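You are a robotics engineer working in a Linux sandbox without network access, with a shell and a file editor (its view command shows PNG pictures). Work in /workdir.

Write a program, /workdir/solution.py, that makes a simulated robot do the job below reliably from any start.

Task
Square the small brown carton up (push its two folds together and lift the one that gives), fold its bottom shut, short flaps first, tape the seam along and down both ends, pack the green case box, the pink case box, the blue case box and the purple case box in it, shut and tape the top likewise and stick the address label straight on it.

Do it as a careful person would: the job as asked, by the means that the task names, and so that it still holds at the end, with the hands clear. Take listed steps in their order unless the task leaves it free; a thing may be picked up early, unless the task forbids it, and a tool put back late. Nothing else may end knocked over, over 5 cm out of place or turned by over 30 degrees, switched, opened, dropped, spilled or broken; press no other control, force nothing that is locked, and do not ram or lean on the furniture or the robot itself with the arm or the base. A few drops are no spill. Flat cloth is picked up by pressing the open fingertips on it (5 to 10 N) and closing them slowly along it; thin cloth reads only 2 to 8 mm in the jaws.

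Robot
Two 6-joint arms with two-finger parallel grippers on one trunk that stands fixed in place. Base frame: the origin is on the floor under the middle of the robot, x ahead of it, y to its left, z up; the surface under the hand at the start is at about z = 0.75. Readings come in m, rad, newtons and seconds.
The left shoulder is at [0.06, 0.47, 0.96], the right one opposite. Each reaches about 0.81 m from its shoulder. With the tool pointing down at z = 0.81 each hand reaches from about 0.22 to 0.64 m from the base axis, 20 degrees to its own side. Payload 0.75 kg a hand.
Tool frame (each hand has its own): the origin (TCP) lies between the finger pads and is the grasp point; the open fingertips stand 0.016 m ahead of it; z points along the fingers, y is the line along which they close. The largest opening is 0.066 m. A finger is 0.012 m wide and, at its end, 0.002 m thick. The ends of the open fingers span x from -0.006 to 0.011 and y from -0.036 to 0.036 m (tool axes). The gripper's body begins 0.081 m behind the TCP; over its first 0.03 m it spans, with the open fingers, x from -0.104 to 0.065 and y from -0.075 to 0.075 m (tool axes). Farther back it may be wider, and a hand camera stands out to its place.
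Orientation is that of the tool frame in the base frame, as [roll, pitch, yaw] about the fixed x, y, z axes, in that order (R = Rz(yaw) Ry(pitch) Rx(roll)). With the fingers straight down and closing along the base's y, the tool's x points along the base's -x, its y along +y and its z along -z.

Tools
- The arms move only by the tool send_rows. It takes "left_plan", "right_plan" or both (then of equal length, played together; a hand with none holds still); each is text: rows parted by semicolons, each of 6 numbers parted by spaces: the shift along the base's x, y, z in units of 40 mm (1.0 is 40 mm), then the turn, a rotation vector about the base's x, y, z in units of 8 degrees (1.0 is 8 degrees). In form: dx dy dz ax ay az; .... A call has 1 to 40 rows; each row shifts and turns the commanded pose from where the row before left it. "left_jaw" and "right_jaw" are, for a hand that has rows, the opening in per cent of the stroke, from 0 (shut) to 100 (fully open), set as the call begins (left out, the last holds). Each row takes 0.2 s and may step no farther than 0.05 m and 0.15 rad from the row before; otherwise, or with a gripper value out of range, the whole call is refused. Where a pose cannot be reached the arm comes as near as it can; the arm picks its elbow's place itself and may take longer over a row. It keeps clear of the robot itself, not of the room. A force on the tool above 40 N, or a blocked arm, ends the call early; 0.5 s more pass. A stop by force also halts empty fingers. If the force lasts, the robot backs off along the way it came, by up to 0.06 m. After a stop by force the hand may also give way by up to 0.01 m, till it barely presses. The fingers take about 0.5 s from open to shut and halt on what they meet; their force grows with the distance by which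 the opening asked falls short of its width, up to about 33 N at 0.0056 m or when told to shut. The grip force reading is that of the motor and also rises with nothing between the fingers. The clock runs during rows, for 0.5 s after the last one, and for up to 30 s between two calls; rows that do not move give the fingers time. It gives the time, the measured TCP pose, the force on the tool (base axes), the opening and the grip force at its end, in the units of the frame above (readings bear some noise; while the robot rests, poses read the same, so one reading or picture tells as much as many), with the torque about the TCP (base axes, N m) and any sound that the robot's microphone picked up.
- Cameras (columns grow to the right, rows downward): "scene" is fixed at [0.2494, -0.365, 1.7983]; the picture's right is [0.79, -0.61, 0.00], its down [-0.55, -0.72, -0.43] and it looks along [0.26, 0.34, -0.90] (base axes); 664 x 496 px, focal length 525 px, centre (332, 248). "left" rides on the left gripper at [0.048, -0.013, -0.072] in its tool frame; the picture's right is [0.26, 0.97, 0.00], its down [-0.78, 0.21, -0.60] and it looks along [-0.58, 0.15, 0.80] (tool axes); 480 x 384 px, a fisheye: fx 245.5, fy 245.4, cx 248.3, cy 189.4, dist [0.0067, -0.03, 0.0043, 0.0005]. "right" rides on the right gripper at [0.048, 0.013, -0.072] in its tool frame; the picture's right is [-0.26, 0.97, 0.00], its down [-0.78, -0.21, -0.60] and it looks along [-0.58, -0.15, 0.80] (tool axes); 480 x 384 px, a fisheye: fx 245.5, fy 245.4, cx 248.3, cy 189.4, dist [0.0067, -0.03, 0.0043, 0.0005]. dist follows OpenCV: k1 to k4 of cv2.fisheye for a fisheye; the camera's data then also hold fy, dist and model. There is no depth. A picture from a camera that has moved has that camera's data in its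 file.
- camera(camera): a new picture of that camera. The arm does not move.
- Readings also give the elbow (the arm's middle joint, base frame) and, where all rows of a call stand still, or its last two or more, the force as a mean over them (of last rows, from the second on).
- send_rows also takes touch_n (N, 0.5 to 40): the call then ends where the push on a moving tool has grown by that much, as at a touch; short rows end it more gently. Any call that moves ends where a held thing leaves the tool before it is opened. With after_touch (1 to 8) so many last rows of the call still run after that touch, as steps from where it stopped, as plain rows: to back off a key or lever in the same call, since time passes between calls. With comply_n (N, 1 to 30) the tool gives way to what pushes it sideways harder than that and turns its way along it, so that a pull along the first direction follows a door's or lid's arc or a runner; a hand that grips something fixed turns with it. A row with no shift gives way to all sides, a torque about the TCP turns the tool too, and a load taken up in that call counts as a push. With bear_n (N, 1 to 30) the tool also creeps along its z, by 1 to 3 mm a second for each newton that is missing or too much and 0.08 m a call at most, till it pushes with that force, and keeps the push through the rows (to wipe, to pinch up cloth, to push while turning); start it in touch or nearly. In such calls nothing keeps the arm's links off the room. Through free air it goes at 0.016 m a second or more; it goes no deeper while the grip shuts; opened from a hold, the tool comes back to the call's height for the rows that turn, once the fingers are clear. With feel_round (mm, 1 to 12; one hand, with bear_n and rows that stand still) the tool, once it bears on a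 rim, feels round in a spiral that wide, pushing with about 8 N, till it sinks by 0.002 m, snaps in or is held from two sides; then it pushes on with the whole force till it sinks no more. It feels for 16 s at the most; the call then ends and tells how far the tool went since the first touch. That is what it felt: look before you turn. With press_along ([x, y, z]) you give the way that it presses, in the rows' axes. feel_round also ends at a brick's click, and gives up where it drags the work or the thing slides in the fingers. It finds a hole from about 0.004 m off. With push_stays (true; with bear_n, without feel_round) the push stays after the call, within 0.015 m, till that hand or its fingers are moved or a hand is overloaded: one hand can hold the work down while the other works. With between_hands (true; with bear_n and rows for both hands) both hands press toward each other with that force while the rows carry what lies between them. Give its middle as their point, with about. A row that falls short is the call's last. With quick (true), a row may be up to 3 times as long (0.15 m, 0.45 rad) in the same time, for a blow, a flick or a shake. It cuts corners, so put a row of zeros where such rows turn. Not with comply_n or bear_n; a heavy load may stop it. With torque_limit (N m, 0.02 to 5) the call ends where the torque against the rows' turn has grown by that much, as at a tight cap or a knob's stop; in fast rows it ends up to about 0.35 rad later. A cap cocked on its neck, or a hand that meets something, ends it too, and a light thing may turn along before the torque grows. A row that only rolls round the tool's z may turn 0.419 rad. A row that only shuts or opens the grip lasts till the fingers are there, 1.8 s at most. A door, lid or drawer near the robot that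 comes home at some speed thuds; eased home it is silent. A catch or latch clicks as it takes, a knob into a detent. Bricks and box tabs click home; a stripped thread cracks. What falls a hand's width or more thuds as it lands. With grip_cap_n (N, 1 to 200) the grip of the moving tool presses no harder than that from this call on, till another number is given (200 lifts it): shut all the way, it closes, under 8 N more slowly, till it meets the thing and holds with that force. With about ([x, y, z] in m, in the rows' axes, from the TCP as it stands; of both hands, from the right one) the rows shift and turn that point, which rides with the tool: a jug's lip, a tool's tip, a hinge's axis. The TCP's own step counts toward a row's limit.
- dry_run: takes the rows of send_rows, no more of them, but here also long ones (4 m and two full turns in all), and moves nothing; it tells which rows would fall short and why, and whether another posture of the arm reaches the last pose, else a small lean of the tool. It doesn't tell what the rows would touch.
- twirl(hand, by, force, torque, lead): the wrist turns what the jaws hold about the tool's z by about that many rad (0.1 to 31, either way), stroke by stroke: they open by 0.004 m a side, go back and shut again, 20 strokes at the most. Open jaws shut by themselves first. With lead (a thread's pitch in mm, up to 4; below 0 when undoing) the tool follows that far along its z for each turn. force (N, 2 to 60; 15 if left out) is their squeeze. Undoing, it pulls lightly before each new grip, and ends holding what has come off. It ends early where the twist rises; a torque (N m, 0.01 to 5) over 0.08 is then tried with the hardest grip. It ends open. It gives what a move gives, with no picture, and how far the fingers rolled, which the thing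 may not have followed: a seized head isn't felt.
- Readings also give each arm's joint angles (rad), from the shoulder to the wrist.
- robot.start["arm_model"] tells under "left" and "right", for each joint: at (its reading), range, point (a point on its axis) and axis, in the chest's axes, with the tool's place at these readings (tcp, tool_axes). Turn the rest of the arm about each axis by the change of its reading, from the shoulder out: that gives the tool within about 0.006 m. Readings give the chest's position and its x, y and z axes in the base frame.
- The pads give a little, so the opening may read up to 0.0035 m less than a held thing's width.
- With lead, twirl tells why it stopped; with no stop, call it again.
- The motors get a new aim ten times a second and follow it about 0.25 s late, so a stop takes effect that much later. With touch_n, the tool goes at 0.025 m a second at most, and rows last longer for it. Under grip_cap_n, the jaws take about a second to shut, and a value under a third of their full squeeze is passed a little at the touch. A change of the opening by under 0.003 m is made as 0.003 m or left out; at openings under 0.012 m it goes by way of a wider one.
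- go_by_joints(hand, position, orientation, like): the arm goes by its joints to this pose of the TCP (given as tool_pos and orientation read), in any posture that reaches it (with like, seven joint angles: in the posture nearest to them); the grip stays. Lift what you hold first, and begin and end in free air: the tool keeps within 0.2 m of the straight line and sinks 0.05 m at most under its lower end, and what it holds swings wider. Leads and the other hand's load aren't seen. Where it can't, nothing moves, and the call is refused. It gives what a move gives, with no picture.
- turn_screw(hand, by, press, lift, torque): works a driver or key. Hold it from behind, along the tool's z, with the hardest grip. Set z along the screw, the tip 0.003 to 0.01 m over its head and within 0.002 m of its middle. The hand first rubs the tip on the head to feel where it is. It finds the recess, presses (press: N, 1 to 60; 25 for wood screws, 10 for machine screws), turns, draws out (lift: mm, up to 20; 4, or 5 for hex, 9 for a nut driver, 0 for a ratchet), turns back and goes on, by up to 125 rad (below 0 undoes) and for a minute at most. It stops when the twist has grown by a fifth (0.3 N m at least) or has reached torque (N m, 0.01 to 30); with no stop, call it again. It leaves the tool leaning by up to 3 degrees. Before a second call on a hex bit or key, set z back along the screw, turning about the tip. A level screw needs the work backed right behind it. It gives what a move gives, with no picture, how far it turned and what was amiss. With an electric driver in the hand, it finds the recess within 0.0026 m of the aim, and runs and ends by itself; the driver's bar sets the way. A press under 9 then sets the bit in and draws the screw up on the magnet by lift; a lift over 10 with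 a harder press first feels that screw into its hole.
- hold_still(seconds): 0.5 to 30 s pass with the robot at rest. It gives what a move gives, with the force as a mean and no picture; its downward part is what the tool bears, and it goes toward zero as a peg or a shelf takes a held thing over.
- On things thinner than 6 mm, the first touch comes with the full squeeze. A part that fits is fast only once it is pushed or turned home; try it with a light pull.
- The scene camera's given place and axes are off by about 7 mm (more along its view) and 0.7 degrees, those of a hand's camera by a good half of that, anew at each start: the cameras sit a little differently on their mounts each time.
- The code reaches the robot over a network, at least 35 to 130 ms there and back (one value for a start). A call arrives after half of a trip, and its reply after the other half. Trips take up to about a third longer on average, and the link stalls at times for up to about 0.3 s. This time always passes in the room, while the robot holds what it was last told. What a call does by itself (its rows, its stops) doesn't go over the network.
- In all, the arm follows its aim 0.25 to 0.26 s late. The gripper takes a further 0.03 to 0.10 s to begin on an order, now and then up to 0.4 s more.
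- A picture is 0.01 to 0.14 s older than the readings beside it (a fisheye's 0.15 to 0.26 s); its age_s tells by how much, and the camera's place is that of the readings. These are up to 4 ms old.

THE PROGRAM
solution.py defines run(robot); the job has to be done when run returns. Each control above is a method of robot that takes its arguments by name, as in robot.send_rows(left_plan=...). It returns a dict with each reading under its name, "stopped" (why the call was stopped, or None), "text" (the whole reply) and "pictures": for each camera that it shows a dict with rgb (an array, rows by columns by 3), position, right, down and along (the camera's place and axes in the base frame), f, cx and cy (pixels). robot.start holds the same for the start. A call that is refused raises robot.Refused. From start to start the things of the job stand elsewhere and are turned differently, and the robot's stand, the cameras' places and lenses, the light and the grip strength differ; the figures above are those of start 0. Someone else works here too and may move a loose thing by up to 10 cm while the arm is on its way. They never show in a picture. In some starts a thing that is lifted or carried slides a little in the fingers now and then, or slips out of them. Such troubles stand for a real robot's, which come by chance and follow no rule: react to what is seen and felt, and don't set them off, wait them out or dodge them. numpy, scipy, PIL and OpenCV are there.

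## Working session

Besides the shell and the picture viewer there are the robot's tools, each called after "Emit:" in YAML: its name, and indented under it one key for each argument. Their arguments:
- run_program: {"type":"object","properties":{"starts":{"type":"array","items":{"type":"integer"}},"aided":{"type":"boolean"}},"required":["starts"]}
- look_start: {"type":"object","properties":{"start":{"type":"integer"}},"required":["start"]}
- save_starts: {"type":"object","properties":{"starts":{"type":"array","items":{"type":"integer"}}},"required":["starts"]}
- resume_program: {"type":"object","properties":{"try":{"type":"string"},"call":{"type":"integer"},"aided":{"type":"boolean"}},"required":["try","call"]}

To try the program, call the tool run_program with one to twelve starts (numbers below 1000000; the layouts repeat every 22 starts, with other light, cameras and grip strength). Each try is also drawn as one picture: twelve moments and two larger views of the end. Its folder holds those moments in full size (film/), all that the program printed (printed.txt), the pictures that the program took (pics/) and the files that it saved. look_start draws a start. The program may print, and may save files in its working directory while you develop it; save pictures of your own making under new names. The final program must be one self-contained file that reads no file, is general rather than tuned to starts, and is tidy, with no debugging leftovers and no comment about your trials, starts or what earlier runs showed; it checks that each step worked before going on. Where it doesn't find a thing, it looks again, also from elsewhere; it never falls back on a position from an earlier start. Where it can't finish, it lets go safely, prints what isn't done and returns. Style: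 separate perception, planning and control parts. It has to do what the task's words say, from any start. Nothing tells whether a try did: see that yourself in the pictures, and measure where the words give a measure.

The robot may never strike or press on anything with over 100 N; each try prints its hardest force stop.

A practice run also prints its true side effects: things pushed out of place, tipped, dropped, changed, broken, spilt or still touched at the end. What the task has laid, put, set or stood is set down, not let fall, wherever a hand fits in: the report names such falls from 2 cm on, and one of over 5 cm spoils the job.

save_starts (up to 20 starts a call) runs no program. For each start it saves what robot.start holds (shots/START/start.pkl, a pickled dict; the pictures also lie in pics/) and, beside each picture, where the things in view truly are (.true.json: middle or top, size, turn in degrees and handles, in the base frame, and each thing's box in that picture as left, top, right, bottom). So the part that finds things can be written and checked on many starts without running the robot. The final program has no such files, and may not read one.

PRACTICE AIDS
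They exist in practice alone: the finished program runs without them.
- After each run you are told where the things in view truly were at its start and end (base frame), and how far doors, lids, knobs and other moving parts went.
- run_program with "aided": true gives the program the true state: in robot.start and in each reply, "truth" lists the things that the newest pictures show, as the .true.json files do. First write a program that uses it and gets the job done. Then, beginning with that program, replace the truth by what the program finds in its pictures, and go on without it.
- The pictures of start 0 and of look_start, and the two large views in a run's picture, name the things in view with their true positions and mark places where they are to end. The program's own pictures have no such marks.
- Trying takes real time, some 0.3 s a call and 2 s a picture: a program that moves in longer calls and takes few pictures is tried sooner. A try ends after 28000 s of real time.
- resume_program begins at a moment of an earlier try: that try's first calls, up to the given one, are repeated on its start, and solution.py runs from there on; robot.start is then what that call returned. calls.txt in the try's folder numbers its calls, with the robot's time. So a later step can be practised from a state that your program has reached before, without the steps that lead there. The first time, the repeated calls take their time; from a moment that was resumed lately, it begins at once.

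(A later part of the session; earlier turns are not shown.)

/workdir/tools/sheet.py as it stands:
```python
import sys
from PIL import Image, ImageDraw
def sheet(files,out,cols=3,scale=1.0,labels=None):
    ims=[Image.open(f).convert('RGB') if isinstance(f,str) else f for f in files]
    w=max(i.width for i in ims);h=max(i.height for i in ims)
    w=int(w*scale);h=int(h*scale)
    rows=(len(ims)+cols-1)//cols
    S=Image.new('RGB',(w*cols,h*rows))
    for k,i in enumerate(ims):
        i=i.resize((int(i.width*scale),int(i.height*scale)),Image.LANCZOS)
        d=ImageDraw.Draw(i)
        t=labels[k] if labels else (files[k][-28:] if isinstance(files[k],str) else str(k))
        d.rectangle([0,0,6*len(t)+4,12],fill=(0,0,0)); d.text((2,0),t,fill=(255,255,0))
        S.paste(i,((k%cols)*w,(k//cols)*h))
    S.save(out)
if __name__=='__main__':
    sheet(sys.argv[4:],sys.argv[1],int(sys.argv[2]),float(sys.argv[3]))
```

```bash
cd /workdir; cat final/a_geometry.py final/b_vision.py
```

```text
"""Squares up a flat carton, tapes its bottom, packs four boxes, tapes its top and labels it.

Parts: geometry and the arm's model; perception (edge models fitted to pictures);
planning (hand poses and free ways); control (moves, presses); the steps of the job.
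Lengths are in metres, angles in degrees unless they are joint angles or rotation vectors.
"""
import itertools
import math

import cv2
import numpy as np
from scipy.spatial.transform import Rotation

# ======================================================================================
# Geometry
# ======================================================================================

X, Y, Z = np.eye(3)
TABLE = 0.75
HANDS = ('left', 'right')
SIDE = {'left': 1, 'right': -1}
OTHER = {'left': 'right', 'right': 'left'}


class Trouble(Exception):
    """A step could not be done."""


def sin(a):
    return math.sin(math.radians(a))


def cos(a):
    return math.cos(math.radians(a))


def norm(v):
    return float(np.linalg.norm(v))


def unit(v):
    return np.asarray(v, float) / norm(v)


def level(v):
    return unit([v[0], v[1], 0.0])


def heading(v):
    return math.degrees(math.atan2(v[1], v[0]))


def wrap(a, period=360.0):
    return (a + period / 2) % period - period / 2


def rx(a):
    return np.array([[1, 0, 0], [0, cos(a), -sin(a)], [0, sin(a), cos(a)]])


def ry(a):
    return np.array([[cos(a), 0, sin(a)], [0, 1, 0], [-sin(a), 0, cos(a)]])


def rz(a):
    return np.array([[cos(a), -sin(a), 0], [sin(a), cos(a), 0], [0, 0, 1]])


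def turn(vector):
    return cv2.Rodrigues(np.asarray(vector, float))[0]


def rotvec(R):
    return Rotation.from_matrix(R).as_rotvec()


def frame(z, y):
    """Axes with the given z, and y as near to the given one as can be."""
    z = unit(z)
    y = unit(y - z * np.dot(y, z))
    return np.column_stack([np.cross(y, z), y, z])


# ---- The arms: six joints each, the last three meeting in the wrist ---------------------

UPPER_ARM = np.array([0.06, 0.0, 0.30])
FOREARM = 0.30
WRIST_TO_TCP = 0.20
LINK_TO_TOOL = np.array([[0, 0, 1], [0, 1, 0], [-1, 0, 0.0]])
JOINT_MIN = np.array([-3.054, -1.815, 0.035, -3.054, -1.832, -3.054])
JOINT_MAX = np.array([3.054, 1.221, 3.106, 3.054, 2.199, 3.054])


def shoulder(hand):
    return np.array([0.06, 0.47 * SIDE[hand], 0.96])


def chain(hand, q):
    """The tool's pose, and a point on each joint's axis with that axis."""
    way = -SIDE[hand]
    a = np.degrees(q)
    R1 = rz(way * a[0])
    elbow = shoulder(hand) + R1 @ ry(a[1]) @ UPPER_ARM
    R3 = R1 @ ry(a[1] + a[2] - 90)
    wrist = elbow + R3[:, 0] * FOREARM
    R4 = R3 @ rx(way * a[3])
    R6 = R4 @ ry(a[4]) @ rx(way * a[5])
    points = [shoulder(hand), shoulder(hand), elbow, wrist, wrist, wrist]
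    axes = [way * Z, R1[:, 1], R1[:, 1], way * R3[:, 0], R4[:, 1], way * R6[:, 0]]
    return (wrist + R6[:, 0] * WRIST_TO_TCP, R6 @ LINK_TO_TOOL), points, axes


def fk(hand, q):
    return chain(hand, q)[0]


def stretch(hand, pose):
    """How far the wrist is from the shoulder."""
    return norm(pose[0] - WRIST_TO_TCP * pose[1][:, 2] - shoulder(hand))


def ik(hand, pose):
    """All joint angles within range that give the pose, elbow up."""
    p, R = pose
    way = -SIDE[hand]
    w = p - WRIST_TO_TCP * R[:, 2] - shoulder(hand)
    out, far, upper = math.hypot(w[0], w[1]), norm(w), norm(UPPER_ARM)
    if not 0.05 < far < upper + FOREARM:
        return []
    rise = math.atan2(w[2], out) + math.acos((upper ** 2 + far ** 2 - FOREARM ** 2) / (2 * upper * far))
    q2 = math.pi / 2 - rise - math.atan2(UPPER_ARM[0], UPPER_ARM[2])
    dip = math.atan2(upper * math.sin(rise) - w[2], out - upper * math.cos(rise))
    M = (rz(heading(w)) @ ry(math.degrees(dip))).T @ R @ LINK_TO_TOOL.T
    found = []
    for g in (1, -1):
        q = np.array([way * math.radians(heading(w)), q2, dip + math.pi / 2 - q2,
                      way * math.atan2(g * M[1, 0], -g * M[2, 0]),
                      g * math.acos(np.clip(M[0, 0], -1, 1)),
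                      way * math.atan2(g * M[0, 1], g * M[0, 2])])
        if (q >= JOINT_MIN).all() and (q <= JOINT_MAX).all():
            found.append(q)
    return found


# ======================================================================================
# Perception: pictures, and edge models fitted to them
# ======================================================================================

# Hues as (log red/green, log blue/green) under white light.
HUES = {'card': (0.20, -0.275), 'tape': (0.40, -0.80), 'red': (0.95, -0.06), 'green': (-0.65, -0.39),
        'pink': (0.37, 0.21), 'blue': (-0.36, 0.64), 'purple': (0.40, 0.73)}
HAND_CAMERA_DOUBT = np.array([0.05, 0.05, 0.05, 0.003, 0.003, 0.003])
SCENE_CAMERA_DOUBT = np.array([0.012, 0.012, 0.012, 0.008, 0.008, 0.008])


def ramp(x, low, high):
    return np.clip((x - low) / (high - low), 0, 1)


class View:
    """A picture with its lens and pose. `fix` (turn, shift) corrects the given pose; `trust` weighs it."""

    def __init__(self, picture):
        self.rgb = np.asarray(picture['rgb'])
        u, _, vt = np.linalg.svd(np.column_stack([picture['right'], picture['down'], picture['along']]))
        self.given = (np.array(picture['position'], float), u @ vt)
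        self.focal = np.array([picture['f'], picture.get('fy', picture['f'])])
        self.middle = np.array([picture['cx'], picture['cy']]) - 0.5
        self.lens = np.array(picture['dist'], float) if picture.get('model') == 'fisheye' else None
        self.fix = np.zeros(6)
        self.trust = np.diag((SCENE_CAMERA_DOUBT if self.lens is None else HAND_CAMERA_DOUBT) ** -2.0)
        self.colour = cv2.GaussianBlur(self.rgb.astype(np.float32), (0, 0), 0.7) + 4
        white, bright = self._white()
        self.hue = np.log(self.colour[..., ::2] / self.colour[..., 1:2]) - white
        self.light = self.colour.mean(2) / bright
        self.maps = {}

    def _white(self):
        c = self.colour[::4, ::4].reshape(-1, 3)
        light, hue = c.mean(1), np.log(c[:, ::2] / c[:, 1:2])
        usable = (light > 0.6 * np.percentile(light, 97)) & (c.max(1) < 257)
        white, bright = np.array([0.01, -0.07], np.float32), 180.0
        for radius in (0.17, 0.12, 0.08):
            near = usable & (np.linalg.norm(hue - white, axis=1) < radius)
            if near.sum() > 50:
                white, bright = np.median(hue[near], 0), np.percentile(light[near], 75)
        return white, bright

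    def like(self, stuff):
        """For each pixel, from 0 to 1, how much it looks like that stuff."""
        if stuff not in self.maps:
            grey = 1 - ramp(np.linalg.norm(self.hue, axis=2), 0.16, 0.28)
            if stuff == 'dark':
                m = np.maximum(grey * (1 - ramp(self.light, 0.38, 0.50)), 1 - ramp(self.light, 0.10, 0.16))
            elif stuff == 'white':
                m = grey * ramp(self.light, 0.55, 0.80)
            else:
                size = norm(HUES[stuff])
                a, b = unit(HUES[stuff])
                along = self.hue[..., 0] * a + self.hue[..., 1] * b
                across = np.abs(self.hue[..., 0] * b - self.hue[..., 1] * a) / np.maximum(along, 0.1)
                least = 0.62 if stuff == 'tape' else 0.45
                m = (ramp(along / size, least, least + 0.25) * (1 - ramp(across, 0.26, 0.42))
                     * ramp(self.light, 0.10, 0.18))
            self.maps[stuff] = m.astype(np.float32)
        return self.maps[stuff]

    def pose(self, fix=None):
        fix = self.fix if fix is None else fix
        return self.given[0] + fix[3:], turn(fix[:3]) @ self.given[1]

    def _bend(self, angle):
        k, a2 = self.lens, angle * angle
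        return 1 + a2 * (k[0] + a2 * (k[1] + a2 * (k[2] + a2 * k[3])))

    def project(self, points, fix=None):
        place, axes = self.pose(fix)
        P = (np.asarray(points, float) - place) @ axes
        if self.lens is None:
            return P[..., :2] / np.maximum(P[..., 2:], 1e-6) * self.focal + self.middle
        r = np.maximum(np.hypot(P[..., 0], P[..., 1]), 1e-9)
        angle = np.minimum(np.arctan2(r, P[..., 2]), 1.7)
        return P[..., :2] * (angle * self._bend(angle) / r)[..., None] * self.focal + self.middle

    def rays(self, pixels, fix=None):
        m = (np.asarray(pixels, float) - self.middle) / self.focal
        r = np.maximum(np.hypot(m[..., 0], m[..., 1]), 1e-9)
        angle = np.arctan(r) if self.lens is None else r
        if self.lens is not None:
            for _ in range(8):
                angle = np.minimum(r / self._bend(angle), 1.7)
        d = np.concatenate([m * (np.sin(angle) / r)[..., None], np.cos(angle)[..., None]], -1)
        return d @ self.pose(fix)[1].T

    def on_level(self, pixels, height):
        place, d = self.pose()[0], self.rays(pixels)
        return place + d * ((height - place[2]) / np.minimum(d[..., 2], -1e-3))[..., None]

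    def shows(self, pixels, margin=4):
        rows, columns = self.light.shape
        inside = ((pixels > margin) & (pixels < [columns - 1 - margin, rows - 1 - margin])).all(-1)
        if self.lens is None:
            return inside
        return inside & (np.linalg.norm(pixels - self.middle, axis=-1) < 0.98 * self.focal[0])

    @staticmethod
    def read(image, pixels):
        """The image's values at the pixels, between them where need be."""
        flat = np.asarray(pixels, np.float32).reshape(-1, 2)
        grid = np.resize(flat, (len(flat) // 1024 + 1, 1024, 2))
        values = cv2.remap(image, grid, None, cv2.INTER_LINEAR).reshape((-1,) + image.shape[2:])
        return values[:len(flat)].reshape(np.shape(pixels)[:-1] + image.shape[2:])


class Shape:
    """Flat four-sided panels, each as a corner and two sides at right angles, with stuff and thickness."""

    def __init__(self, panels):
        self.panels = np.array([p[:3] for p in panels], float)
        self.stuff = np.array([p[3] for p in panels] + [''])
        self.thick = np.array([p[4] for p in panels])
        normals = np.cross(self.panels[:, 1], self.panels[:, 2])
        self.normals = normals / np.linalg.norm(normals, axis=1, keepdims=True)

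    def points(self, panel, where):
        p = self.panels[panel]
        return p[:, 0] + p[:, 1] * where[:, :1] + p[:, 2] * where[:, 1:]

    def cast(self, origin, rays):
        """For each ray the distance to the first panel that it meets, and which that is (-1: none)."""
        corner = self.panels[:, 0] - origin
        slope = rays @ self.normals.T
        far = (corner * self.normals).sum(1) / np.where(np.abs(slope) < 1e-9, 1e-9, slope)
        hit = far > 0
        for side in (self.panels[:, 1], self.panels[:, 2]):
            share = (far * (rays @ side.T) - (corner * side).sum(1)) / (side * side).sum(1)
            hit &= (share >= 0) & (share <= 1)
        far = np.where(hit, far, np.inf)
        return far.min(1), np.where(hit.any(1), far.argmin(1), -1)

    def rims(self, spacing):
        """Points along all panels' edges: panel, place on it, and the edge's direction there."""
        panel, where, along = [], [], []
        for i, (_, u, v) in enumerate(self.panels):
            for axis, side in enumerate((u, v)):
                count = max(1, round(norm(side) / spacing))
                for end, k in itertools.product((0.0, 1.0), range(count)):
                    share = (k + 0.5) / count
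                    panel.append(i)
                    where.append((end, share) if axis else (share, end))
                    along.append(side / norm(side))
        return np.array(panel), np.array(where), np.array(along)


def block(middle, axes, size, stuff):
    """The six panels of a solid block."""
    sides = axes.T * np.array(size)[:, None]
    corner = middle - sides.sum(0) / 2
    return [(corner + sides[k] * end, sides[k - 1], sides[k - 2], stuff, 0.0) for k in range(3) for end in (0, 1)]


class Edges:
    """The edges of a shape that a view should show, with what lies on either side of them."""

    def __init__(self, view, shape, fix, spacing):
        place = view.pose(fix)[0]
        panel, where, along = shape.rims(spacing)
        points = shape.points(panel, where)
        pixels = view.project(points, fix)
        tangent = view.project(points + 0.001 * along, fix) - pixels
        across = tangent[:, ::-1] * [1, -1] / np.maximum(np.linalg.norm(tangent, axis=1, keepdims=True), 1e-9)
        far = np.linalg.norm(points - place, axis=1)
        open_to_view = shape.cast(place, (points - place) / far[:, None])[0] > far - 0.003
        rays = [view.rays(pixels + s * across, fix) for s in (-1.0, 1.0)]
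        (far_a, a), (far_b, b) = [shape.cast(place, r) for r in rays]
        bent = np.abs((shape.normals[a] * shape.normals[b]).sum(1)) < 0.95
        apart = np.abs(np.minimum(far_a, 9) - np.minimum(far_b, 9)) > 0.015
        differ = shape.stuff[a] != shape.stuff[b]
        keep = open_to_view & view.shows(pixels) & (differ | ((a != b) & (bent | apart)))
        outward = (rays[1] - rays[0]) * ((b < 0) * 1.0 - (a < 0))[:, None]
        lift = np.sign((outward * shape.normals[panel]).sum(1)) * shape.thick[panel] / 2
        self.view, self.panel, self.where, self.across = view, panel[keep], where[keep], across[keep]
        self.lift, self.sides = lift[keep], (shape.stuff[a][keep], shape.stuff[b][keep])
        self.outline = differ[keep]

    def points(self, shape):
        return shape.points(self.panel, self.where) + shape.normals[self.panel] * self.lift[:, None]

    def search(self, pixels, reach):
        """Across each edge: how far off the picture's edge is, how clear it is, and whether it can be seen."""
        view, steps = self.view, np.arange(-reach - 3, reach + 4)
        spots = pixels[:, None] + steps[None, :, None] * self.across[:, None]
        colour = np.log(view.read(view.colour, spots) + 10)
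        change = np.linalg.norm(colour[:, 4:-2] - colour[:, 2:-4], axis=2)
        before, after = slice(1, -5), slice(5, -1)
        dark = view.read(view.like('dark'), spots)
        agrees = np.zeros(change.shape)
        for stuff in set(self.sides[0]) | set(self.sides[1]):
            if stuff:
                like = view.read(view.like(stuff), spots)
                a, b = (self.sides[0] == stuff)[:, None], (self.sides[1] == stuff)[:, None]
                step = (like[:, before] - like[:, after]) * (a * 1.0 - b)
                agrees = np.maximum(agrees, np.where(a & b, like[:, before] * like[:, after], step))
        wanted = ((self.sides[0] == 'dark') | (self.sides[1] == 'dark'))[:, None]
        hidden = np.maximum(dark[:, before], dark[:, after]) * ~wanted
        score = agrees * (1 - hidden) * change / (change + 0.15) * np.exp(-0.4 * (steps[3:-3] / reach) ** 2)
        best = np.clip(score.argmax(1), 1, score.shape[1] - 2)
        row = np.arange(len(best))
        for _ in range(2):
            around = np.stack([change[row, best + k] for k in (-1, 0, 1)], 1)
            strength = np.maximum(score.max(1), 1e-6)
            best = np.clip(best + around.argmax(1) - 1, 1, score.shape[1] - 2)
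        left, peak, right = [change[row, best + k] for k in (-1, 0, 1)]
        fraction = np.clip(0.5 * (right - left) / np.maximum(2 * peak - left - right, 1e-6), -0.6, 0.6)
        return best - reach + fraction, ramp(strength, 0.12, 0.35), hidden[:, reach] < 0.5


class Fit:
    """Numbers of a model fitted to views, along with the views' poses.

    `build(numbers)` gives the Shape; `doubt` tells how far each number may be from `guess` (0: known).
    `match` is the share of the outline that lies on an edge in the pictures, `seen` its count of points."""

    def __init__(self, build, guess, doubt, views, start=None, spacing=0.008, reaches=(12, 8, 5, 3, 3)):
        self.build, self.views, self.spacing = build, views, spacing
        self.numbers = np.array(guess if start is None else start, float)
        self.free = np.flatnonzero(doubt)
        self.fixes = [v.fix.copy() for v in views]
        count = len(self.free)
        prior = np.zeros((count + 6 * len(views),) * 2)
        prior[:count, :count] = np.diag(np.array(doubt, float)[self.free] ** -2.0)
        for i, v in enumerate(views):
            prior[self._slot(i), self._slot(i)] = v.trust
        expected = np.concatenate([np.array(guess, float)[self.free]] + self.fixes)
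        self.nudge = np.array(doubt, float) * 0.01
        for reach in reaches:
            self._improve(prior, expected, reach)

    def _slot(self, i):
        return slice(len(self.free) + 6 * i, len(self.free) + 6 * i + 6)

    def _improve(self, prior, expected, reach):
        shape = self.build(self.numbers)
        nudged = [self.build(self.numbers + self.nudge * (np.arange(len(self.numbers)) == k)) for k in self.free]
        slopes, offs, weights, counted = [], [], [], []
        for i, (view, fix) in enumerate(zip(self.views, self.fixes)):
            edges = Edges(view, shape, fix, self.spacing)
            points = edges.points(shape)
            pixels = view.project(points, fix)
            off, clear, visible = edges.search(pixels, reach)
            slope = np.zeros((len(off), len(expected)))
            for j, k in enumerate(self.free):
                moved = view.project(edges.points(nudged[j]), fix)
                slope[:, j] = ((moved - pixels) * edges.across).sum(1) / self.nudge[k]
            for j, d in enumerate(np.eye(6) * 1e-5):
                slope[:, self._slot(i).start + j] = ((view.project(points, fix + d) - pixels) * edges.across).sum(1) / 1e-5
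            slopes.append(slope)
            offs.append(off)
            weights.append(clear * np.where(edges.outline, 1.0, 0.35))
            counted.append(edges.outline & (visible | (clear > 0.5)))
        slope, off, weight, counted = [np.concatenate(a) for a in (slopes, offs, weights, counted)]
        state = np.concatenate([self.numbers[self.free]] + self.fixes)
        step = np.zeros(len(state))
        for width in np.array([0.6, 0.4, 0.28, 0.2, 0.2]) * max(reach, 4):
            w = weight / (1 + ((off - slope @ step) / width) ** 2) ** 2 / max(1.3, width) ** 2
            information = slope.T @ (slope * w[:, None]) + prior
            step = np.linalg.solve(information, slope.T @ (w * off) + prior @ (expected - state))
        state += step
        self.numbers[self.free] = state[:len(self.free)]
        self.fixes = [state[self._slot(i)] for i in range(len(self.views))]
        self.covariance = np.linalg.inv(information)
        self.spread = np.zeros(len(self.numbers))
        self.spread[self.free] = np.sqrt(np.diag(self.covariance))[:len(self.free)]
        good = (np.abs(off - slope @ step) < 1.6) & (weight > 0.3) & counted
        self.seen = int(good.sum())
        self.match = self.seen / max(1, counted.sum())

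    def teach(self, view):
        """Keeps what the fit has found out about that view's pose."""
        i = self.views.index(view)
        view.fix = self.fixes[i].copy()
        view.trust = np.linalg.inv(self.covariance[self._slot(i), self._slot(i)])


def slide_to_fit(view, shape, middle, shift, swing, step=0.008):
    """The level shift and the turn about `middle` that lay the shape's outline best on the picture."""
    edges = Edges(view, shape, view.fix, 0.014)
    stuff = shape.stuff[0]
    way = ((edges.sides[0] == stuff) & (edges.sides[1] == '')) * 1.0 - ((edges.sides[1] == stuff) & (edges.sides[0] == ''))
    if np.count_nonzero(way) < 6:
        return np.zeros(3), 0.0
    points = edges.points(shape)[way != 0] - middle
    size = np.linalg.norm(points[:, :2], axis=1).max()
    blur = step * view.focal[0] / norm(middle - view.pose()[0]) * 0.6
    image = cv2.GaussianBlur(view.like(stuff), (0, 0), blur)
    out = (edges.across * way[:, None])[way != 0]
    pixels = view.project(points + middle)
    far = np.linalg.norm(points + middle - view.pose()[0], axis=1, keepdims=True)
    out = (view.rays(pixels + 1.2 * blur * out) - view.rays(pixels)) * far
    line = np.arange(-round(shift / step), round(shift / step) + 1) * step
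    shifts = np.array([(a, b, 0) for a in line for b in line if math.hypot(a, b) <= shift + step / 2])
    turns = round(math.radians(swing) * size / step / 1.4)
    best = (-1.0, None)
    for angle in np.linspace(-swing, swing, 2 * turns + 1) if turns else [0.0]:
        inner, outer = [view.read(image, view.project(middle + (points + s * out) @ rz(angle).T + shifts[:, None]))
                        for s in (-1, 1)]
        score = (inner - outer).mean(1) - 0.15 * np.linalg.norm(shifts, axis=1)
        if score.max() > best[0]:
            best = (float(score.max()), np.array([*shifts[score.argmax()][:2], angle]))
    return best[1], best[0]
```

```bash
cd /workdir; cat final/c_things.py tools/F.py; cat src/dev.py
```

```text
# ---- The things of the job -------------------------------------------------------------

CARD = 0.0035
HALF_LENGTH, HALF_WIDTH = 0.120, 0.085
LONG_RIM, SHORT_RIM = 0.0505, 0.047
FLAP = 0.085
LEFT, NEAR, RIGHT, FAR = range(4)
BOX = np.array([0.100, 0.054, 0.038])
COLOURS = ('green', 'pink', 'blue', 'purple')


class Carton:
    """The carton's state as numbers: x, y, lift, yaw, roll, shear, then the four upper and four lower flaps.

    At roll 0 it stands on an end, its long way along the yawed y axis. At roll -90 it lies on a long wall with
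    the 'upper' flaps toward the robot. Shear is 0 when square and near 90 when flat. A flap is at 0 in line
    with its wall and at 90 when shut. The lowest point lies `lift` above the table."""

    def __init__(self, numbers):
        self.numbers = np.array(numbers, float)
        x, y, lift, self.yaw, self.roll, self.shear = self.numbers[:6]
        self.upper, self.lower = self.numbers[6:10], self.numbers[10:14]
        self.along, self.near, self.up = (rz(self.yaw) @ ry(self.roll) @ np.column_stack([Y, -X, Z])).T
        half_end = HALF_WIDTH * (self.near * cos(self.shear) - self.along * sin(self.shear))
        half_side = HALF_LENGTH * self.along
        panels = []
        for k, (middle, half) in enumerate(((half_side, half_end), (half_end, half_side),
                                            (-half_side, half_end), (-half_end, half_side))):
            rim = LONG_RIM if k in (NEAR, FAR) else SHORT_RIM
            out = unit(middle - unit(half) * np.dot(middle, unit(half)))
            panels.append((middle - half - self.up * rim + out * CARD / 2, 2 * half, 2 * rim * self.up))
            half = half - unit(half) * 0.003
            for end, angle in ((1, self.upper[k]), (-1, self.lower[k])):
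                way = end * self.up * cos(angle) - out * sin(angle)
                face = out * cos(angle) + end * self.up * sin(angle)
                panels.append((middle - half + end * self.up * rim + face * CARD / 2, 2 * half, FLAP * way))
        lowest = min(c[2] + min(0, u[2]) + min(0, v[2]) - abs(unit(np.cross(u, v))[2]) * CARD / 2 for c, u, v in panels)
        self.middle = np.array([x, y, TABLE + lift - lowest])
        self.shape = Shape([(self.middle + c, u, v, 'card', CARD) for c, u, v in panels])

    @classmethod
    def at(cls, place, yaw, roll=0, shear=0, upper=(0, 0, 0, 0), lower=(0, 0, 0, 0)):
        return cls([place[0], place[1], 0, yaw, roll, shear, *upper, *lower])


import sys,json,pickle,glob,os,time
sys.path.insert(0,'/workdir/tools')
for f in sorted(glob.glob('/workdir/final/[a-y]_*.py')): exec(compile(open(f).read(),f,'exec'))
from PIL import Image
from sheet import sheet
np.set_printoptions(precision=4,suppress=True,linewidth=170)
def loadpic(path):
    d=json.load(open(path[:-4]+'.json')); d['rgb']=np.asarray(Image.open(path).convert('RGB')); return d
def truth(s):
    T={}
    for k in (s%22,s%22+22,s):
      for c in ['scene','left','right']:
        f=f'/workdir/shots/{k}/pics/000_{c}.true.json'
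        if os.path.exists(f):
          for t in json.load(open(f))['things']: T[t['name']]=t
    return T
def flat_truth(T):
    t=T['small brown carton inside']; R=rz(t['yaw']+90); c=np.array(t['top'])+R@[0.045,-0.085,0]
    return Carton.at(c,t['yaw']+90,-90,-88)
def overlay(view,shape,fix=None,scale=2,img=None,sp=0.006):
    fix=view.fix if fix is None else fix
    if img is None: img=cv2.resize(view.rgb,None,fx=scale,fy=scale,interpolation=cv2.INTER_CUBIC)
    e=Edges(view,shape,fix,sp); uv=(view.project(e.points(shape),fix)+0.5)*scale-0.5
    for p,o in zip(uv,e.outline): cv2.circle(img,tuple(np.round(p*8).astype(int)),9,(255,0,0) if o else (0,255,255),-1,cv2.LINE_AA,3)
    return img
import json,pickle
from PIL import Image
np.set_printoptions(precision=4,suppress=True,linewidth=160)
class Bot:
    def __init__(s,robot):
        s.r=robot; s.last=robot.start; s.cmd={h:s.pose(h) for h in SIDE}; s.log=[]; s.n=0; s.truth={}
        s.take(robot.start,'start')
    def take(s,r,tag=''):
        if 'left_tool_pos' in r: s.last=r
        t=r.get('truth')
        if t:
            for x in (t['things'] if isinstance(t,dict) else t): s.truth[x['name']]=x
        s.log.append((tag,{k:v for k,v in r.items()},{h:s.cmd[h] for h in SIDE}))
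    def pose(s,h):
        return np.array(s.last[h+'_tool_pos'],float),Rot.from_euler('xyz',s.last[h+'_orientation']).as_matrix()
    def q(s,h): return np.delete(np.array(s.last[h+'_joint angles']),2)
    def move(s,left=None,right=None,v=0.02,w=0.1,n=None,hold=0,tag='',**kw):
        """left/right: (p,R) or list of them"""
        g={h:([t] if isinstance(t,tuple) else t) for h,t in (('left',left),('right',right)) if t is not None}
        K=max(len(t) for t in g.values()) ; rows={h:[] for h in g}; cur={h:s.cmd[h] for h in g}
        for k in range(K):
            st={}
            for h in g:
                p,R=g[h][min(k,len(g[h])-1)]; p=cur[h][0] if p is None else np.array(p,float); R=cur[h][1] if R is None else R
                st[h]=(p-cur[h][0],rotvec(R@cur[h][1].T)); cur[h]=(p,R)
            m=n or max(1,max(math.ceil(max(np.linalg.norm(a)/v,np.linalg.norm(b)/w)-1e-6) for a,b in st.values()))
            for h in g: rows[h]+=[np.r_[st[h][0]/m/0.04,st[h][1]/m/D(8)]]*m
        for h in g: rows[h]+=[np.zeros(6)]*hold
        N=len(rows[h])
        for i in range(0,N,40):
            a={h+'_plan':'; '.join(' '.join('%.5f'%x for x in r) for r in rows[h][i:i+40]) for h in g}
            r=s.r.send_rows(**a,**kw)
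            if r['stopped']: break
        for h in g: s.cmd[h]=cur[h]
        s.take(r,tag)
        if r['stopped']:
            print('  STOP',r['stopped'])
            for h in g: s.cmd[h]=s.pose(h)
        s.show(tag,list(g))
        return r
    def show(s,tag,hs=SIDE):
        if tag.startswith('_'): return
        o='%-6s #%d t%.0f'%(tag,len(s.log)-1,s.last['time_s'])
        I=lambda v:' '.join('%d'%round(x) for x in v)
        for h in hs:
            p,R=s.pose(h)
            o+=' | %s %s e(%s) r(%s) F(%s) g%.1f'%(h[0].upper(),I(p*1e3),I((p-s.cmd[h][0])*1e3),I(np.degrees(rotvec(R@s.cmd[h][1].T))),I(s.last[h+'_contact_force']),s.last[h+'_finger_gap']*1e3)
        print(o,s.last.get('heard',''))
    def cam(s,c,tag=''):
        r=s.r.camera(camera=c); s.take(r,tag); return r['pictures'][c]
    def save(s): pickle.dump(s.log,open('log.pkl','wb'))
DOWN=frame([0,0,-1],y=[0,1,0])
def at(tip,R,off=(0,0,0.016)): return (np.array(tip,float)-R@np.array(off),R)
def settle(b,tag='settle',**t):
    a={}
    for h,(p,R) in t.items():
        m,Rm=b.pose(h); a[h]=(b.cmd[h][0]+(p-m),R@Rm.T@b.cmd[h][1])
    return b.move(tag=tag,**a)
def tr(b,tag='',cam='scene',only=None):
    r=b.r.camera(camera=cam); b.take(r,tag); out=[]
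    for t in r.get('truth',[]):
        n=t['name'].replace('small brown carton','C')
        if n=='C': out.append('C %s y%d t%d'%(t['centre'],t['yaw'],t['tilt']))
        elif n=='C inside': out.append('in %s y%d'%(t['top'],t['yaw']))
        elif 'now' in t: out.append('%s %d'%(''.join(w[:2] for w in n.split()[1:3]),t['now']))
        elif 'gun' in n: out.append('gun %s y%d t%d'%(t['centre'],t['yaw'],t['tilt']))
    print('  T',tag,'; '.join(o for o in sorted(out) if not o.endswith(' 0') and not o.startswith('bawa') and (only is None or o.startswith(only))))

def shift(b,tag='',left=None,right=None,**kw):
    a={h:(b.cmd[h][0]+np.array(d,float)/1e3,None) for h,d in (('left',left),('right',right)) if d is not None}
    return b.move(tag=tag,**a,**kw)
def resume(b,run,n):
    L=pickle.load(open('/workdir/runs/%s/log.pkl'%run,'rb')); b.cmd=dict(L[n][2])

BETA=D(45)
GF=frame([math.sin(BETA),0,-math.cos(BETA)],y=[0,1,0])
def gunpose(roller,s,al):
    s=unit(s); Z=np.array([0,0,1.]); gx=-(math.cos(D(al))*s+math.sin(D(al))*Z); gz=np.cross(Z,s)
    G=np.column_stack([gx,np.cross(gz,gx),gz])
    return (np.array(roller)+G@[-0.18,0.0335,0],G@GF)
def grabgun(b,c,yaw):
    G=rz(D(yaw)); o=np.array(c)+G@[0.1415,-0.0505,0]
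    R=G@frame([math.sin(D(42)),0,-math.cos(D(42))],y=[0,1,0]); p=o+G@[-0.18,0.0335,0.0]
    t=(p-R[:,2]*0.04+[0,0,0.03],R); b.move(right=t,v=0.04,w=0.14,right_jaw=70,tag='_'); settle(b,'_',right=t)
    t=(p,R); b.move(right=t,v=0.015,tag='_'); settle(b,'_',right=t)
    b.move(right=(None,None),n=4,right_jaw=0,tag='grip')
    shift(b,'_',None,[0,0,200],n=10)
def carton(b,cam='scene',tag=''):
    tr(b,tag,cam); t=b.truth['small brown carton inside']; R=rz(D(t['yaw']+90))
    return np.array(t['top'])+R@[0.045,0,0]-[0,0,0.088],R
def between(a,b,n):
    w=rotvec(b[1]@a[1].T)
    return [(a[0]+(b[0]-a[0])*k/n,Rot.from_rotvec(w*k/n).as_matrix()@a[1]) for k in range(1,n+1)]
def follow(h,q,path):
    out=[]
    for p,R in path:
        S=ik(h,p,R)
        if not S: return None
        n=min(S,key=lambda s:np.abs(s-q).sum())
        if np.abs(n-q).max()>0.45: return None
        q=n; out.append(q)
    return out
def reach(b,tag='_',tol=0.002,v=0.03,w=0.13,jaws={},**t):
    b.move(tag='_',v=v,w=w,**t,**{h+'_jaw':j for h,j in jaws.items()})
    for i in range(3):
        if all(np.linalg.norm(b.pose(h)[0]-t[h][0])<tol for h in t): break
        settle(b,'_',**t)
    b.show(tag,list(t))
def wall(b,cam='scene'):
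    r=b.r.camera(camera=cam); b.take(r); T={t['name'][19:]:t for t in r.get('truth',[]) if 'carton' in t['name']}
    th=[T[k]['now'] for k in ('left wall','right wall') if k in T]+[180-T[k]['now'] for k in ('back wall',) if k in T]
    c=T.get('',{}); i=T.get('inside',{})
    print('   th',th[:1],'C',c.get('centre'),c.get('yaw'),c.get('tilt'),'in',i.get('top'),i.get('yaw'),' '.join('%s%d'%(k[0]+k.split()[1][0],t['now']) for k,t in T.items() if 'flap' in k and abs(t['now'])>2))
    return th[0] if th else None
KJ=np.array([170,200,350,70,300,20.])
def jac(h,q):
    p,R,P,A=fk(h,q,True)
    return np.array([np.r_[np.cross(a,p-o),a] for o,a in zip(P,A)]).T
def pushing(b,h,pose,F):
    q=min(ik(h,*pose),key=lambda s:np.abs(s-b.q(h)).sum())
    return fk(h,q+jac(h,q)[:3].T@np.array(F,float)/KJ)
def tipof(b,h):
    p,R=b.pose(h); return p+R[:,2]*0.016
X,Y,Z=np.eye(3)
def sol(h,pose):
    S=[s for s in ik(h,*pose) if s[4]>0]
    return S[0] if S else None
def margin(h,path):
    Q=[sol(h,p) for p in path]
    if any(q is None for q in Q): return -1
    Q=np.array(Q)
    if len(Q)>1 and np.abs(np.diff(Q,axis=0)).max()>1.2: return -0.5
    return min((Q-QMIN).min(),(QMAX-Q).min(),Q[:,4].min())
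def travel(b,tag='_',jaws={},**t):
    Q={}
    for h,ps in t.items():
        Q[h]=[min(ik(h,*b.cmd[h]) or [b.q(h)],key=lambda s:np.abs(s-b.q(h)).sum())]+[sol(h,p) for p in ([ps] if isinstance(ps,tuple) else ps)]
    K=max(len(q) for q in Q.values()); P={h:[] for h in t}
    for k in range(1,K):
        e={h:(Q[h][min(k-1,len(Q[h])-1)],Q[h][min(k,len(Q[h])-1)]) for h in t}
        n=max(2,max(math.ceil(max(np.abs(c-a).max()/0.12,np.linalg.norm(fk(h,c)[0]-fk(h,a)[0])/0.03)) for h,(a,c) in e.items()))
        for h,(a,c) in e.items(): P[h]+=[fk(h,a+(c-a)*i/n) for i in range(1,n+1)]
    b.move(tag=tag,v=0.045,w=0.145,**P,**{h+'_jaw':j for h,j in jaws.items()})
def box_truth(b,cam='scene'):
    """frame of the squared carton: centre, columns u (to left wall), w (front to back), t (bottom to top)"""
    r=b.r.camera(camera=cam); b.take(r); T={t['name'][19:]:t for t in r.get('truth',[]) if 'carton' in t['name']}
    A=[];B=[]
    for n,t in T.items():
        if n.endswith('wall') or n=='':
            A.append({'':(0,-.087,0),'back wall':(0,.087,0),'left wall':(.122,0,0),'right wall':(-.122,0,0)}[n]); B.append(t['centre'])
        if n.endswith('flap'):
            s,e=n.split()[:2]; e=1 if e=='top' else -1
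            A.append({'front':(0,-.087,.0505*e),'back':(0,.087,.0505*e),'left':(.122,0,.047*e),'right':(-.122,0,.047*e)}[s]); B.append(t['pivot'])
    A=np.array(A);B=np.array(B); R=Rot.align_vectors(B-B.mean(0),A-A.mean(0))[0].as_matrix(); c=B.mean(0)-R@A.mean(0)
    th=[T[k]['now'] for k in ('left wall','right wall') if k in T]+[180-T[k]['now'] for k in ('back wall',) if k in T]
    print('   K',np.round(c*1e3).astype(int),'psi %.0f'%math.degrees(math.atan2(-R[0,0],R[1,0])),'t',np.round(R[:,2],2),'th',th[:1],' '.join('%s%d'%(k[0]+k.split()[1][0],t['now']) for k,t in sorted(T.items()) if 'flap' in k))
    return c,R
def kframe(psi,roll):
    """roll 0: lying on the front wall; 90: bottom up; -90: top up"""
    return rz(D(psi))@ry(D(roll))@np.column_stack([Y,Z,X])
def clasp(h,c,K,gap,sgn,tilt=0,off=(0,0)):
    u=K[:,0]*SIDE[h]; z=-u*math.cos(D(tilt))+K[:,2]*math.sin(D(tilt))
    return at(c+u*(0.1235+gap)+K[:,1]*off[0]+K[:,2]*off[1],frame(z,y=K[:,1]*sgn))
# hand outline in tool axes (for clearance checks)
HULL=np.array([(x,y,z) for x in (-.025,.025) for y in (-.075,.075) for z in (-.07,-.10)]+[(.065,y,z) for y in (-.025,.025) for z in (-.07,-.095)]+[(-.11,y,z) for y in (-.03,.03) for z in (-.10,-.145)]+[(x,y,-.2) for x in (-.03,.03) for y in (-.03,.03)])
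def lowest(pose): return (pose[0]+HULL@pose[1].T)[:,2].min()
def chains(h,path):
    """joint paths that follow the poses, each with its margin"""
    out=[]
    for q in ik(h,*path[0]):
        Q=[q]
        for p in path[1:]:
            S=ik(h,*p)
            if not S: Q=None; break
            n=min(S,key=lambda s:np.abs(s-Q[-1]).sum())
            if np.abs(n-Q[-1]).max()>1.0: Q=None; break
            Q.append(n)
        if Q is not None:
            Q=np.array(Q); out.append((min((Q-QMIN).min(),(QMAX-Q).min(),np.abs(Q[:,4]).min()),Q))
    return sorted(out,key=lambda t:-t[0])
def best(h,path):
    c=chains(h,path); return c[0] if c else (-1,None)
def clasp2(h,c,K,gap,gam,tilt,off=(0,0)):
    u=K[:,0]*SIDE[h]; y=K[:,1]*math.cos(D(gam))+K[:,2]*math.sin(D(gam)); R=frame(-u,y=y)@ry(D(tilt))
    return at(c+u*(0.1235+gap)+K[:,1]*off[0]+K[:,2]*off[1],R,(0.004*np.sign(tilt)*0,0,0.016))
def goq(b,h,q,tag='_'):
    p,R=fk(h,q)
    r=b.r.go_by_joints(hand=h,position=list(map(float,p)),orientation=list(map(float,Rot.from_matrix(R).as_euler('xyz'))),like=list(map(float,np.insert(q,2,0))))
    b.cmd[h]=(p,R); b.take(r,tag)
    if r['stopped']: print('  STOP',r['stopped']); b.cmd[h]=b.pose(h)
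    b.show(tag,[h])
def travelq(b,tag='_',jaws={},**t):
    Q={h:[min(ik(h,*b.cmd[h]) or [b.q(h)],key=lambda s:np.abs(s-b.q(h)).sum())]+(list(q) if isinstance(q,list) else [q]) for h,q in t.items()}
    K=max(len(q) for q in Q.values()); P={h:[] for h in t}
    for k in range(1,K):
        e={h:(Q[h][min(k-1,len(Q[h])-1)],Q[h][min(k,len(Q[h])-1)]) for h in t}
        n=max(2,max(math.ceil(max(np.abs(c-a).max()/0.12,np.linalg.norm(fk(h,c)[0]-fk(h,a)[0])/0.03)) for h,(a,c) in e.items()))
        for h,(a,c) in e.items(): P[h]+=[fk(h,a+(c-a)*i/n) for i in range(1,n+1)]
    b.move(tag=tag,v=0.045,w=0.145,**P,**{h+'_jaw':j for h,j in jaws.items()})
def stand_frame(b,cam='scene'):
    c,K=box_truth(b,cam); s=unit([K[0,0],K[1,0],0]); return c,s,np.cross(Z,s)
def choose(h,make,opts):
    r=[(best(h,make(o)),o) for o in opts]; (m,Q),o=max(r,key=lambda t:t[0][0]); return m,Q,o
def low(hd,tip,pit,rho=0,sg=-1,half=0.0):
    """hand that points along the level direction hd, pitched down; rho rolls the line from the lower to the upper tip up from hd x Z"""
    z=hd*math.cos(D(pit))-Z*math.sin(D(pit)); up=Z*math.cos(D(pit))+hd*math.sin(D(pit))
    y=np.cross(hd,Z)*math.cos(D(rho))+up*math.sin(D(rho))
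    return at(tip,frame(z,y=sg*y),(0,-sg*half,.016))
def near(h,pose,q): return min(ik(h,*pose),key=lambda s:np.abs(s-q).sum())
def servo(b,tag='_',gain=0.8,cap=0.045,off=None,again=0,**paths):
    """follows waypoints; what the arm falls short is added to the next command"""
    kw={k:paths.pop(k) for k in list(paths) if k not in SIDE}
    paths={h:([p] if isinstance(p,tuple) else p) for h,p in paths.items()}
    off=off if off is not None else {}
    K=max(len(p) for p in paths.values())
    for k in range(K+again):
        T={h:p[min(k,len(p)-1)] for h,p in paths.items()}; a={}
        for h,(p,R) in T.items():
            o,w=off.get(h,(np.zeros(3),np.zeros(3))); a[h]=(p+o,Rot.from_rotvec(w).as_matrix()@R)
        r=b.move(tag='_',**a,**kw)
        if r['stopped']: return off
        for h,(p,R) in T.items():
            o,w=off.get(h,(np.zeros(3),np.zeros(3))); m,Rm=b.pose(h); o=o+gain*(p-m); w=w+gain*rotvec(R@Rm.T)
            off[h]=(o*min(1,cap/np.linalg.norm(o)),w*min(1,0.2/np.linalg.norm(w)))
    if not tag.startswith('_'):
        I=lambda v:' '.join('%d'%round(x) for x in v)
        print('%-6s #%d t%.0f'%(tag,len(b.log)-1,b.last['time_s']),*('| %s err(%s) off(%s) F(%s) g%.0f'%(h[0].upper(),I((b.pose(h)[0]-T[h][0])*1e3),I(off[h][0]*1e3),I(b.last[h+'_contact_force']),b.last[h+'_finger_gap']*1e3) for h in T))
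    return off
def gun_truth(b,G0,cam='scene',show=True):
    """true gun frame (roller, axes) and the same in the right tool's frame"""
    from scipy.optimize import least_squares
    r=b.r.camera(camera=cam); b.take(r); t=[t for t in r.get('truth',[]) if 'gun' in t['name']]
    if not t or 'handles' not in t[0]: print('   gun not seen',t); return None
    t=t[0]; v=unit(np.array(t['handles'][0])-t['centre'])
    def res(w):
        G=Rot.from_rotvec(w).as_matrix()@G0
        return np.r_[G@unit([-93.5,-17,0])-v,math.acos(min(1,G[2,2]))-D(t['tilt']),0.5*math.hypot(G[0,0],G[1,0])*wrap(math.atan2(G[1,0],G[0,0])-D(t['yaw'])),0.01*w]
    G=Rot.from_rotvec(least_squares(res,np.zeros(3)).x).as_matrix()@G0; o=np.array(t['centre'])+G@[0.1415,-0.0505,0]
    p,R=b.pose('right'); Gt=R.T@G; ot=R.T@(o-p)
    if show: print('   gun roller',np.round(o*1e3).astype(int),'al %.0f tilt %d'%(math.degrees(math.asin(-G[2,0])),t['tilt']),'| in tool',np.round(ot*1e3).astype(int),'swing %.0f nod %.0f roll %.0f'%(math.degrees(math.atan2(-Gt[0,0],Gt[2,0])),math.degrees(math.asin(Gt[1,0])),math.degrees(math.asin(Gt[1,2]))),[x['name'] for x in r['truth'] if 'tape' in x['name'] and 'gun' not in x['name']])
    return o,G,ot,Gt
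def gunaxes(s,al):
    gx=-(math.cos(D(al))*s+math.sin(D(al))*Z); gz=np.cross(Z,s)
    return np.column_stack([gx,np.cross(gz,gx),gz])
def holding(roller,G,ot,Gt):
    R=G@Gt.T; return (roller-R@ot,R)
```

```bash
cd /workdir; ls runs | tr '\n' ' '; for f in e8 e9 e10 e13; do echo "== $f"; cat exp/$f.py; done
```

```text
003_start1 004_start1 005_start1 006_start1 007_start1 008_start1 009_start1 010_start1 011_start1 012_start1 013_start1 013_start7 014_start1 015_start1 016_start1 017_start1 018_start1 019_start1 020_start1 021_start1 022_start1 023_start1 024_start1 025_start1 026_start1 027_start1 028_start1 029_start1 030_start1 031_start1 032_start1 033_start1 034_start1 035_start1 036_start1 037_start1 038_start1 039_start1 040_start1 041_start1 042_start23 043_start1 044_start1 045_start1 046_start1 047_start1 048_start1 049_start1 050_start1 051_start1 052_start1 053_start1 054_start1 == e8
def run(robot):
    b=Bot(robot)
    for ax,ll,lr,h in [('x',22,24,4.5),('y',30,24,4.5),('y',30,24,2),('y',30,24,6.5),('y',30,5,1),('x',22,5,1),('y',30,30,3.5),('y',24,24,4.5),('y',30,24,4.5)]:
        b.take(robot.camera(camera='scene')); t=b.truth['small brown carton inside']; C=rz(D(t['yaw']+90)); o=np.array(t['top'])+C@[0.045,0,0]; o[2]=0.75
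        P=lambda x,y,z:o+C@np.array([x,y,z]); Y=C[:,1]
        z=[0.18,-math.sin(D(ll)),-math.cos(D(ll))]
        RL=C@(frame(z,x=[0,1,0]) if ax=='x' else frame(z,y=[0,1,0]))
        RR=C@frame([0,math.sin(D(lr)),-math.cos(D(lr))],x=[0,-1,0])
        yl=0.129 if ax=='x' else 0.125
        b.move(left=at(P(0,yl,0.05),RL),right=at(P(0,-0.302,0.05),RR),left_jaw=0,right_jaw=0,v=0.03,w=0.13,tag='_')
        reach(b,'_',left=at(P(0,yl,0.014),RL),right=at(P(0,-0.302,0.014),RR),v=0.015)
        shift(b,'_',[0,0,-19],[0,0,-18],n=5)
        z0={k:b.pose(k)[0][2] for k in SIDE}; tl=(b.pose('left')[0],RL)
        zz=[]
        for i in range(9):
            e=z0['right']+h/1e3-b.pose('right')[0][2]
            if e<0.0005: break
            shift(b,'_',None,[0,0,7 if i==0 else max(e*1e3*0.8,1)],n=1); zz.append(round((b.pose('right')[0][2]-z0['right'])*1e3,1))
        c0=b.cmd['right'][0].copy(); trr=(b.pose('right')[0]+Y*(0.415-np.linalg.norm(tipof(b,'left')-tipof(b,'right')))*-1,RR); dzc=c0[2]-trr[0][2]
        def sq(F,lift,n=4):
            b.move(left=pushing(b,'left',tl,-Y*F+[0,0,-9]),right=pushing(b,'right',(trr[0]+[0,0,lift],RR),Y*F),n=n,tag='_')
            d=tipof(b,'left')-tipof(b,'right'); return np.linalg.norm(d)
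        d0=sq(4,dzc*0.5); dz=[(b.pose(k)[0][2]-z0[k])*1e3 for k in SIDE]; d0=sq(9,dzc*0.5)
        o1='%s %d,%d,%.1f %s dz %.1f %.1f d %.1f:'%(ax,ll,lr,h,zz,*dz,d0*1e3)
        for F in (9,12,15,18,21,25):
            d=sq(F,0.035); o1+=' %d>%.1f'%(F,(d0-d)*1e3)
            if d0-d>0.005: break
        print(o1,'dzL %.1f'%((b.pose('left')[0][2]-z0['left'])*1e3)); b.show('end'); wall(b)
        sq(2,0.0,6)
        shift(b,'_',[0,0,8],-Y*25,n=4); shift(b,'_',[0,0,60],[0,0,60],n=3)
    b.save()
== e9
def run(robot):
    b=Bot(robot)
    t=b.truth['small brown carton inside']; C=rz(D(t['yaw']+90)); o=np.array(t['top'])+C@[0.045,0,0]; o[2]=0.75
    P=lambda x,y,z:o+C@np.array([x,y,z]); Y=C[:,1]; Z=np.array([0,0,1.])
    RL=lambda l:C@frame([0.18,-math.sin(D(l)),-math.cos(D(l))],x=[0,1,0])
    RR=lambda l:C@frame([0,math.sin(D(l)),-math.cos(D(l))],y=[0,1,0])
    tipR=(0,-0.034,0.016)
    b.move(left=at(P(0,0.131,0.05),RL(24)),right=at(P(0,-0.299,0.05),RR(22),tipR),left_jaw=0,right_jaw=100,v=0.03,w=0.13,tag='_')
    reach(b,'_',left=at(P(0,0.131,0.014),RL(24)),right=at(P(0,-0.299,0.014),RR(22),tipR),v=0.015)
    shift(b,'_',[0,0,-19],[0,0,-15],n=5)
    tl=b.pose('left')[0]; z0=b.pose('right')[0][2]
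    def R_(th,lean,sh=0,u=0.012,dz=0):
        return at(P(0,-0.12-sh-0.17*math.cos(D(th))+0.003-0.0035*math.sin(D(th)),0.004+0.17*math.sin(D(th))+dz),RR(lean),(0,-0.033,0.016-u))
    def L_(sh,lean=24,dz=0): return at(tl+RL(24)[:,2]*0.016-Y*sh+Z*dz,RL(lean))
    def go(th,F,lean=22,sh=0,down=0,dl=9,ll=24,dz=0,n=4,tag=None,rz=0):
        b.move(left=pushing(b,'left',L_(sh,ll,dz),-Y*F-Z*dl),right=pushing(b,'right',R_(th,lean,sh,dz=rz),Y*F-Z*down),n=n,tag=tag or '_')
    go(2,4); go(2,10); go(14,12); go(14,18); go(15,23,tag='open'); wall(b)
    go(25,14); go(38,9,dl=4,tag='38'); wall(b)
    S=0.14
    go(45,7,20,S/2,dl=-2,dz=0.003,n=8,rz=0.005); go(55,6,15,S,dl=-2,dz=0.003,ll=30,n=8,tag='55',rz=0.005); wall(b)
    go(68,5,5,S,dl=0,ll=38,n=6); go(82,4,-8,S,down=6,dl=0,ll=45,n=6,tag='82',rz=-0.01); wall(b)
    go(86,4,-10,S,down=10,dl=0,ll=45,n=4,tag='86',rz=-0.012); wall(b)
    shift(b,'_',Y*25+Z*10,None,n=4); shift(b,'_',Y*40+Z*60,None,n=4); th=wall(b)
    b.move(left=([0.35,0.3,1.05],DOWN),v=0.04,tag='_')
    if th and th>70:
      for th in (105,120,135,150):
        b.move(right=[pushing(b,'right',R_(a,-10+(a-90)/6,S,dz=-0.01),Y*3-Z*6) for a in (th-8,th)],n=4,tag='%d'%th); wall(b)
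      b.cam('right')
      for th in (135,120,105):
        b.move(right=[R_(a,-5,S) for a in (th+8,th)],n=3,tag='%d'%th); wall(b)
      b.move(right=[R_(a,0,S) for a in (90,80,70)],n=3,tag='70'); wall(b)
      shift(b,'_',None,-Y*30+Z*50,n=4); wall(b)
      robot.hold_still(seconds=15); wall(b)
    b.save()
== e10
def run(robot):
    b=Bot(robot); resume(b,'017_start1',20)
    C=np.eye(3); o=np.array([0.481,-0.19,0.75])
    P=lambda x,y,z:o+C@np.array([x,y,z]); Y=C[:,1]; Z=np.array([0,0,1.])
    RL=lambda l:C@frame([0.18,-math.sin(D(l)),-math.cos(D(l))],x=[0,1,0])
    RR=lambda l:C@frame([0,math.sin(D(l)),-math.cos(D(l))],x=[0,-1,0])
    def R_(th,lean,dz=0,u=0.015):
        return at(P(0,-0.12-0.17*math.cos(D(th))+0.003,0.007+0.17*math.sin(D(th))+dz),RR(lean),(-0.006-u*0.287,0,0.016-u))
    tip=b.cmd['left'][0]+b.cmd['left'][1][:,2]*0.016
    b.move(left=at(tip+[0,-0.004,-0.003],RL(50)),right=pushing(b,'right',R_(78,-30,-0.008),Y*3-Z*3),n=6,tag='78'); wall(b)
    b.move(right=pushing(b,'right',R_(88,-32,-0.012),Y*3-Z*10),n=6,tag='88'); wall(b); b.cam('right')
    shift(b,'_',Y*25+Z*10,None,n=4); shift(b,'_',Y*40+Z*60,None,n=4); th=wall(b)
    b.move(left=([0.35,0.3,1.05],DOWN),v=0.04,tag='_')
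    if th and th>70:
      for th in (105,120,135,150):
        b.move(right=[pushing(b,'right',R_(a,-32,-0.012),Y*3-Z*7) for a in (th-8,th)],n=4,tag='%d'%th); wall(b)
      b.cam('right')
      for th in (135,120,105):
        b.move(right=[R_(a,-30) for a in (th+8,th)],n=3,tag='%d'%th); wall(b)
      b.move(right=[R_(a,-20) for a in (90,80,70)],n=3,tag='70'); wall(b)
      shift(b,'_',None,-Y*30+Z*50,n=4); wall(b)
      robot.hold_still(seconds=15); wall(b)
    b.save()
== e13
def run(robot):
    b=Bot(robot)
    b.move(right=(b.cmd['right'][0]+[0,-0.05,0.08],None),tag='_')
    c,K=box_truth(b); c1=np.array([0.44,-0.15,0.886]); psi=35
    PIN=np.array([0,.087,-.105]); FOOT=np.array([0,-.087,.1355])
    def hand(p,Kf,sg,extra=0): return (p,frame(Kf[:,2],y=sg*Kf[:,1])@rx(D(extra)*sg))
    K1=kframe(psi,90); foot1=c1+K1@FOOT
    def path(sg):
        p0=c+K@PIN; P=[]
        Kh=kframe(psi,52); ph=foot1+Kh@(PIN-FOOT)+Z*0.015
        for f in np.linspace(0,1,9): P.append(hand(p0+(ph-p0)*[f,f,min(1,f*1.2)],kframe(psi*f,52*f),sg,12*(1-f)))
        for r in np.linspace(52,90,7): Kf=kframe(psi,r); e=(r-52)/38; P.append(hand(foot1+Kf@(PIN-FOOT-[0,0.018*e,0])-Z*0.004,Kf,sg,-20*e))
        return P
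    print([(sg,best('right',path(sg))[0],path(sg)[0][1][:,2]) for sg in (1,-1)])
    sg=max((1,-1),key=lambda s:best('right',path(s))[0]); P=path(sg); Q=best('right',P)[1]; print(np.degrees(Q[[0,8,-1]]).astype(int))
    pre=(P[0][0]-K[:,2]*0.065,P[0][1]); up=(pre[0]+Z*0.1,pre[1])
    travelq(b,jaws={'right':70},right=best('right',[P[0],pre,up])[1][-1])
    reach(b,'pre',right=pre); b.cam('right'); reach(b,'in',right=P[0])
    b.move(right=(None,None),n=7,right_jaw=0,grip_cap_n=10,tag='grip'); box_truth(b)
    b.move(right=P[1:5],v=0.012,w=0.06,tag='lift'); box_truth(b)
    b.move(right=P[5:9],v=0.012,w=0.06,tag='hang'); box_truth(b)
    b.move(right=P[9:13],v=0.012,w=0.06,tag='arc'); box_truth(b)
    b.move(right=P[13:],v=0.012,w=0.06,tag='stand'); box_truth(b)
    b.move(right=(None,None),n=4,right_jaw=50,tag='open'); shift(b,'out',None,[0,0,60],n=4); box_truth(b); b.cam('right')
    b.save()
```

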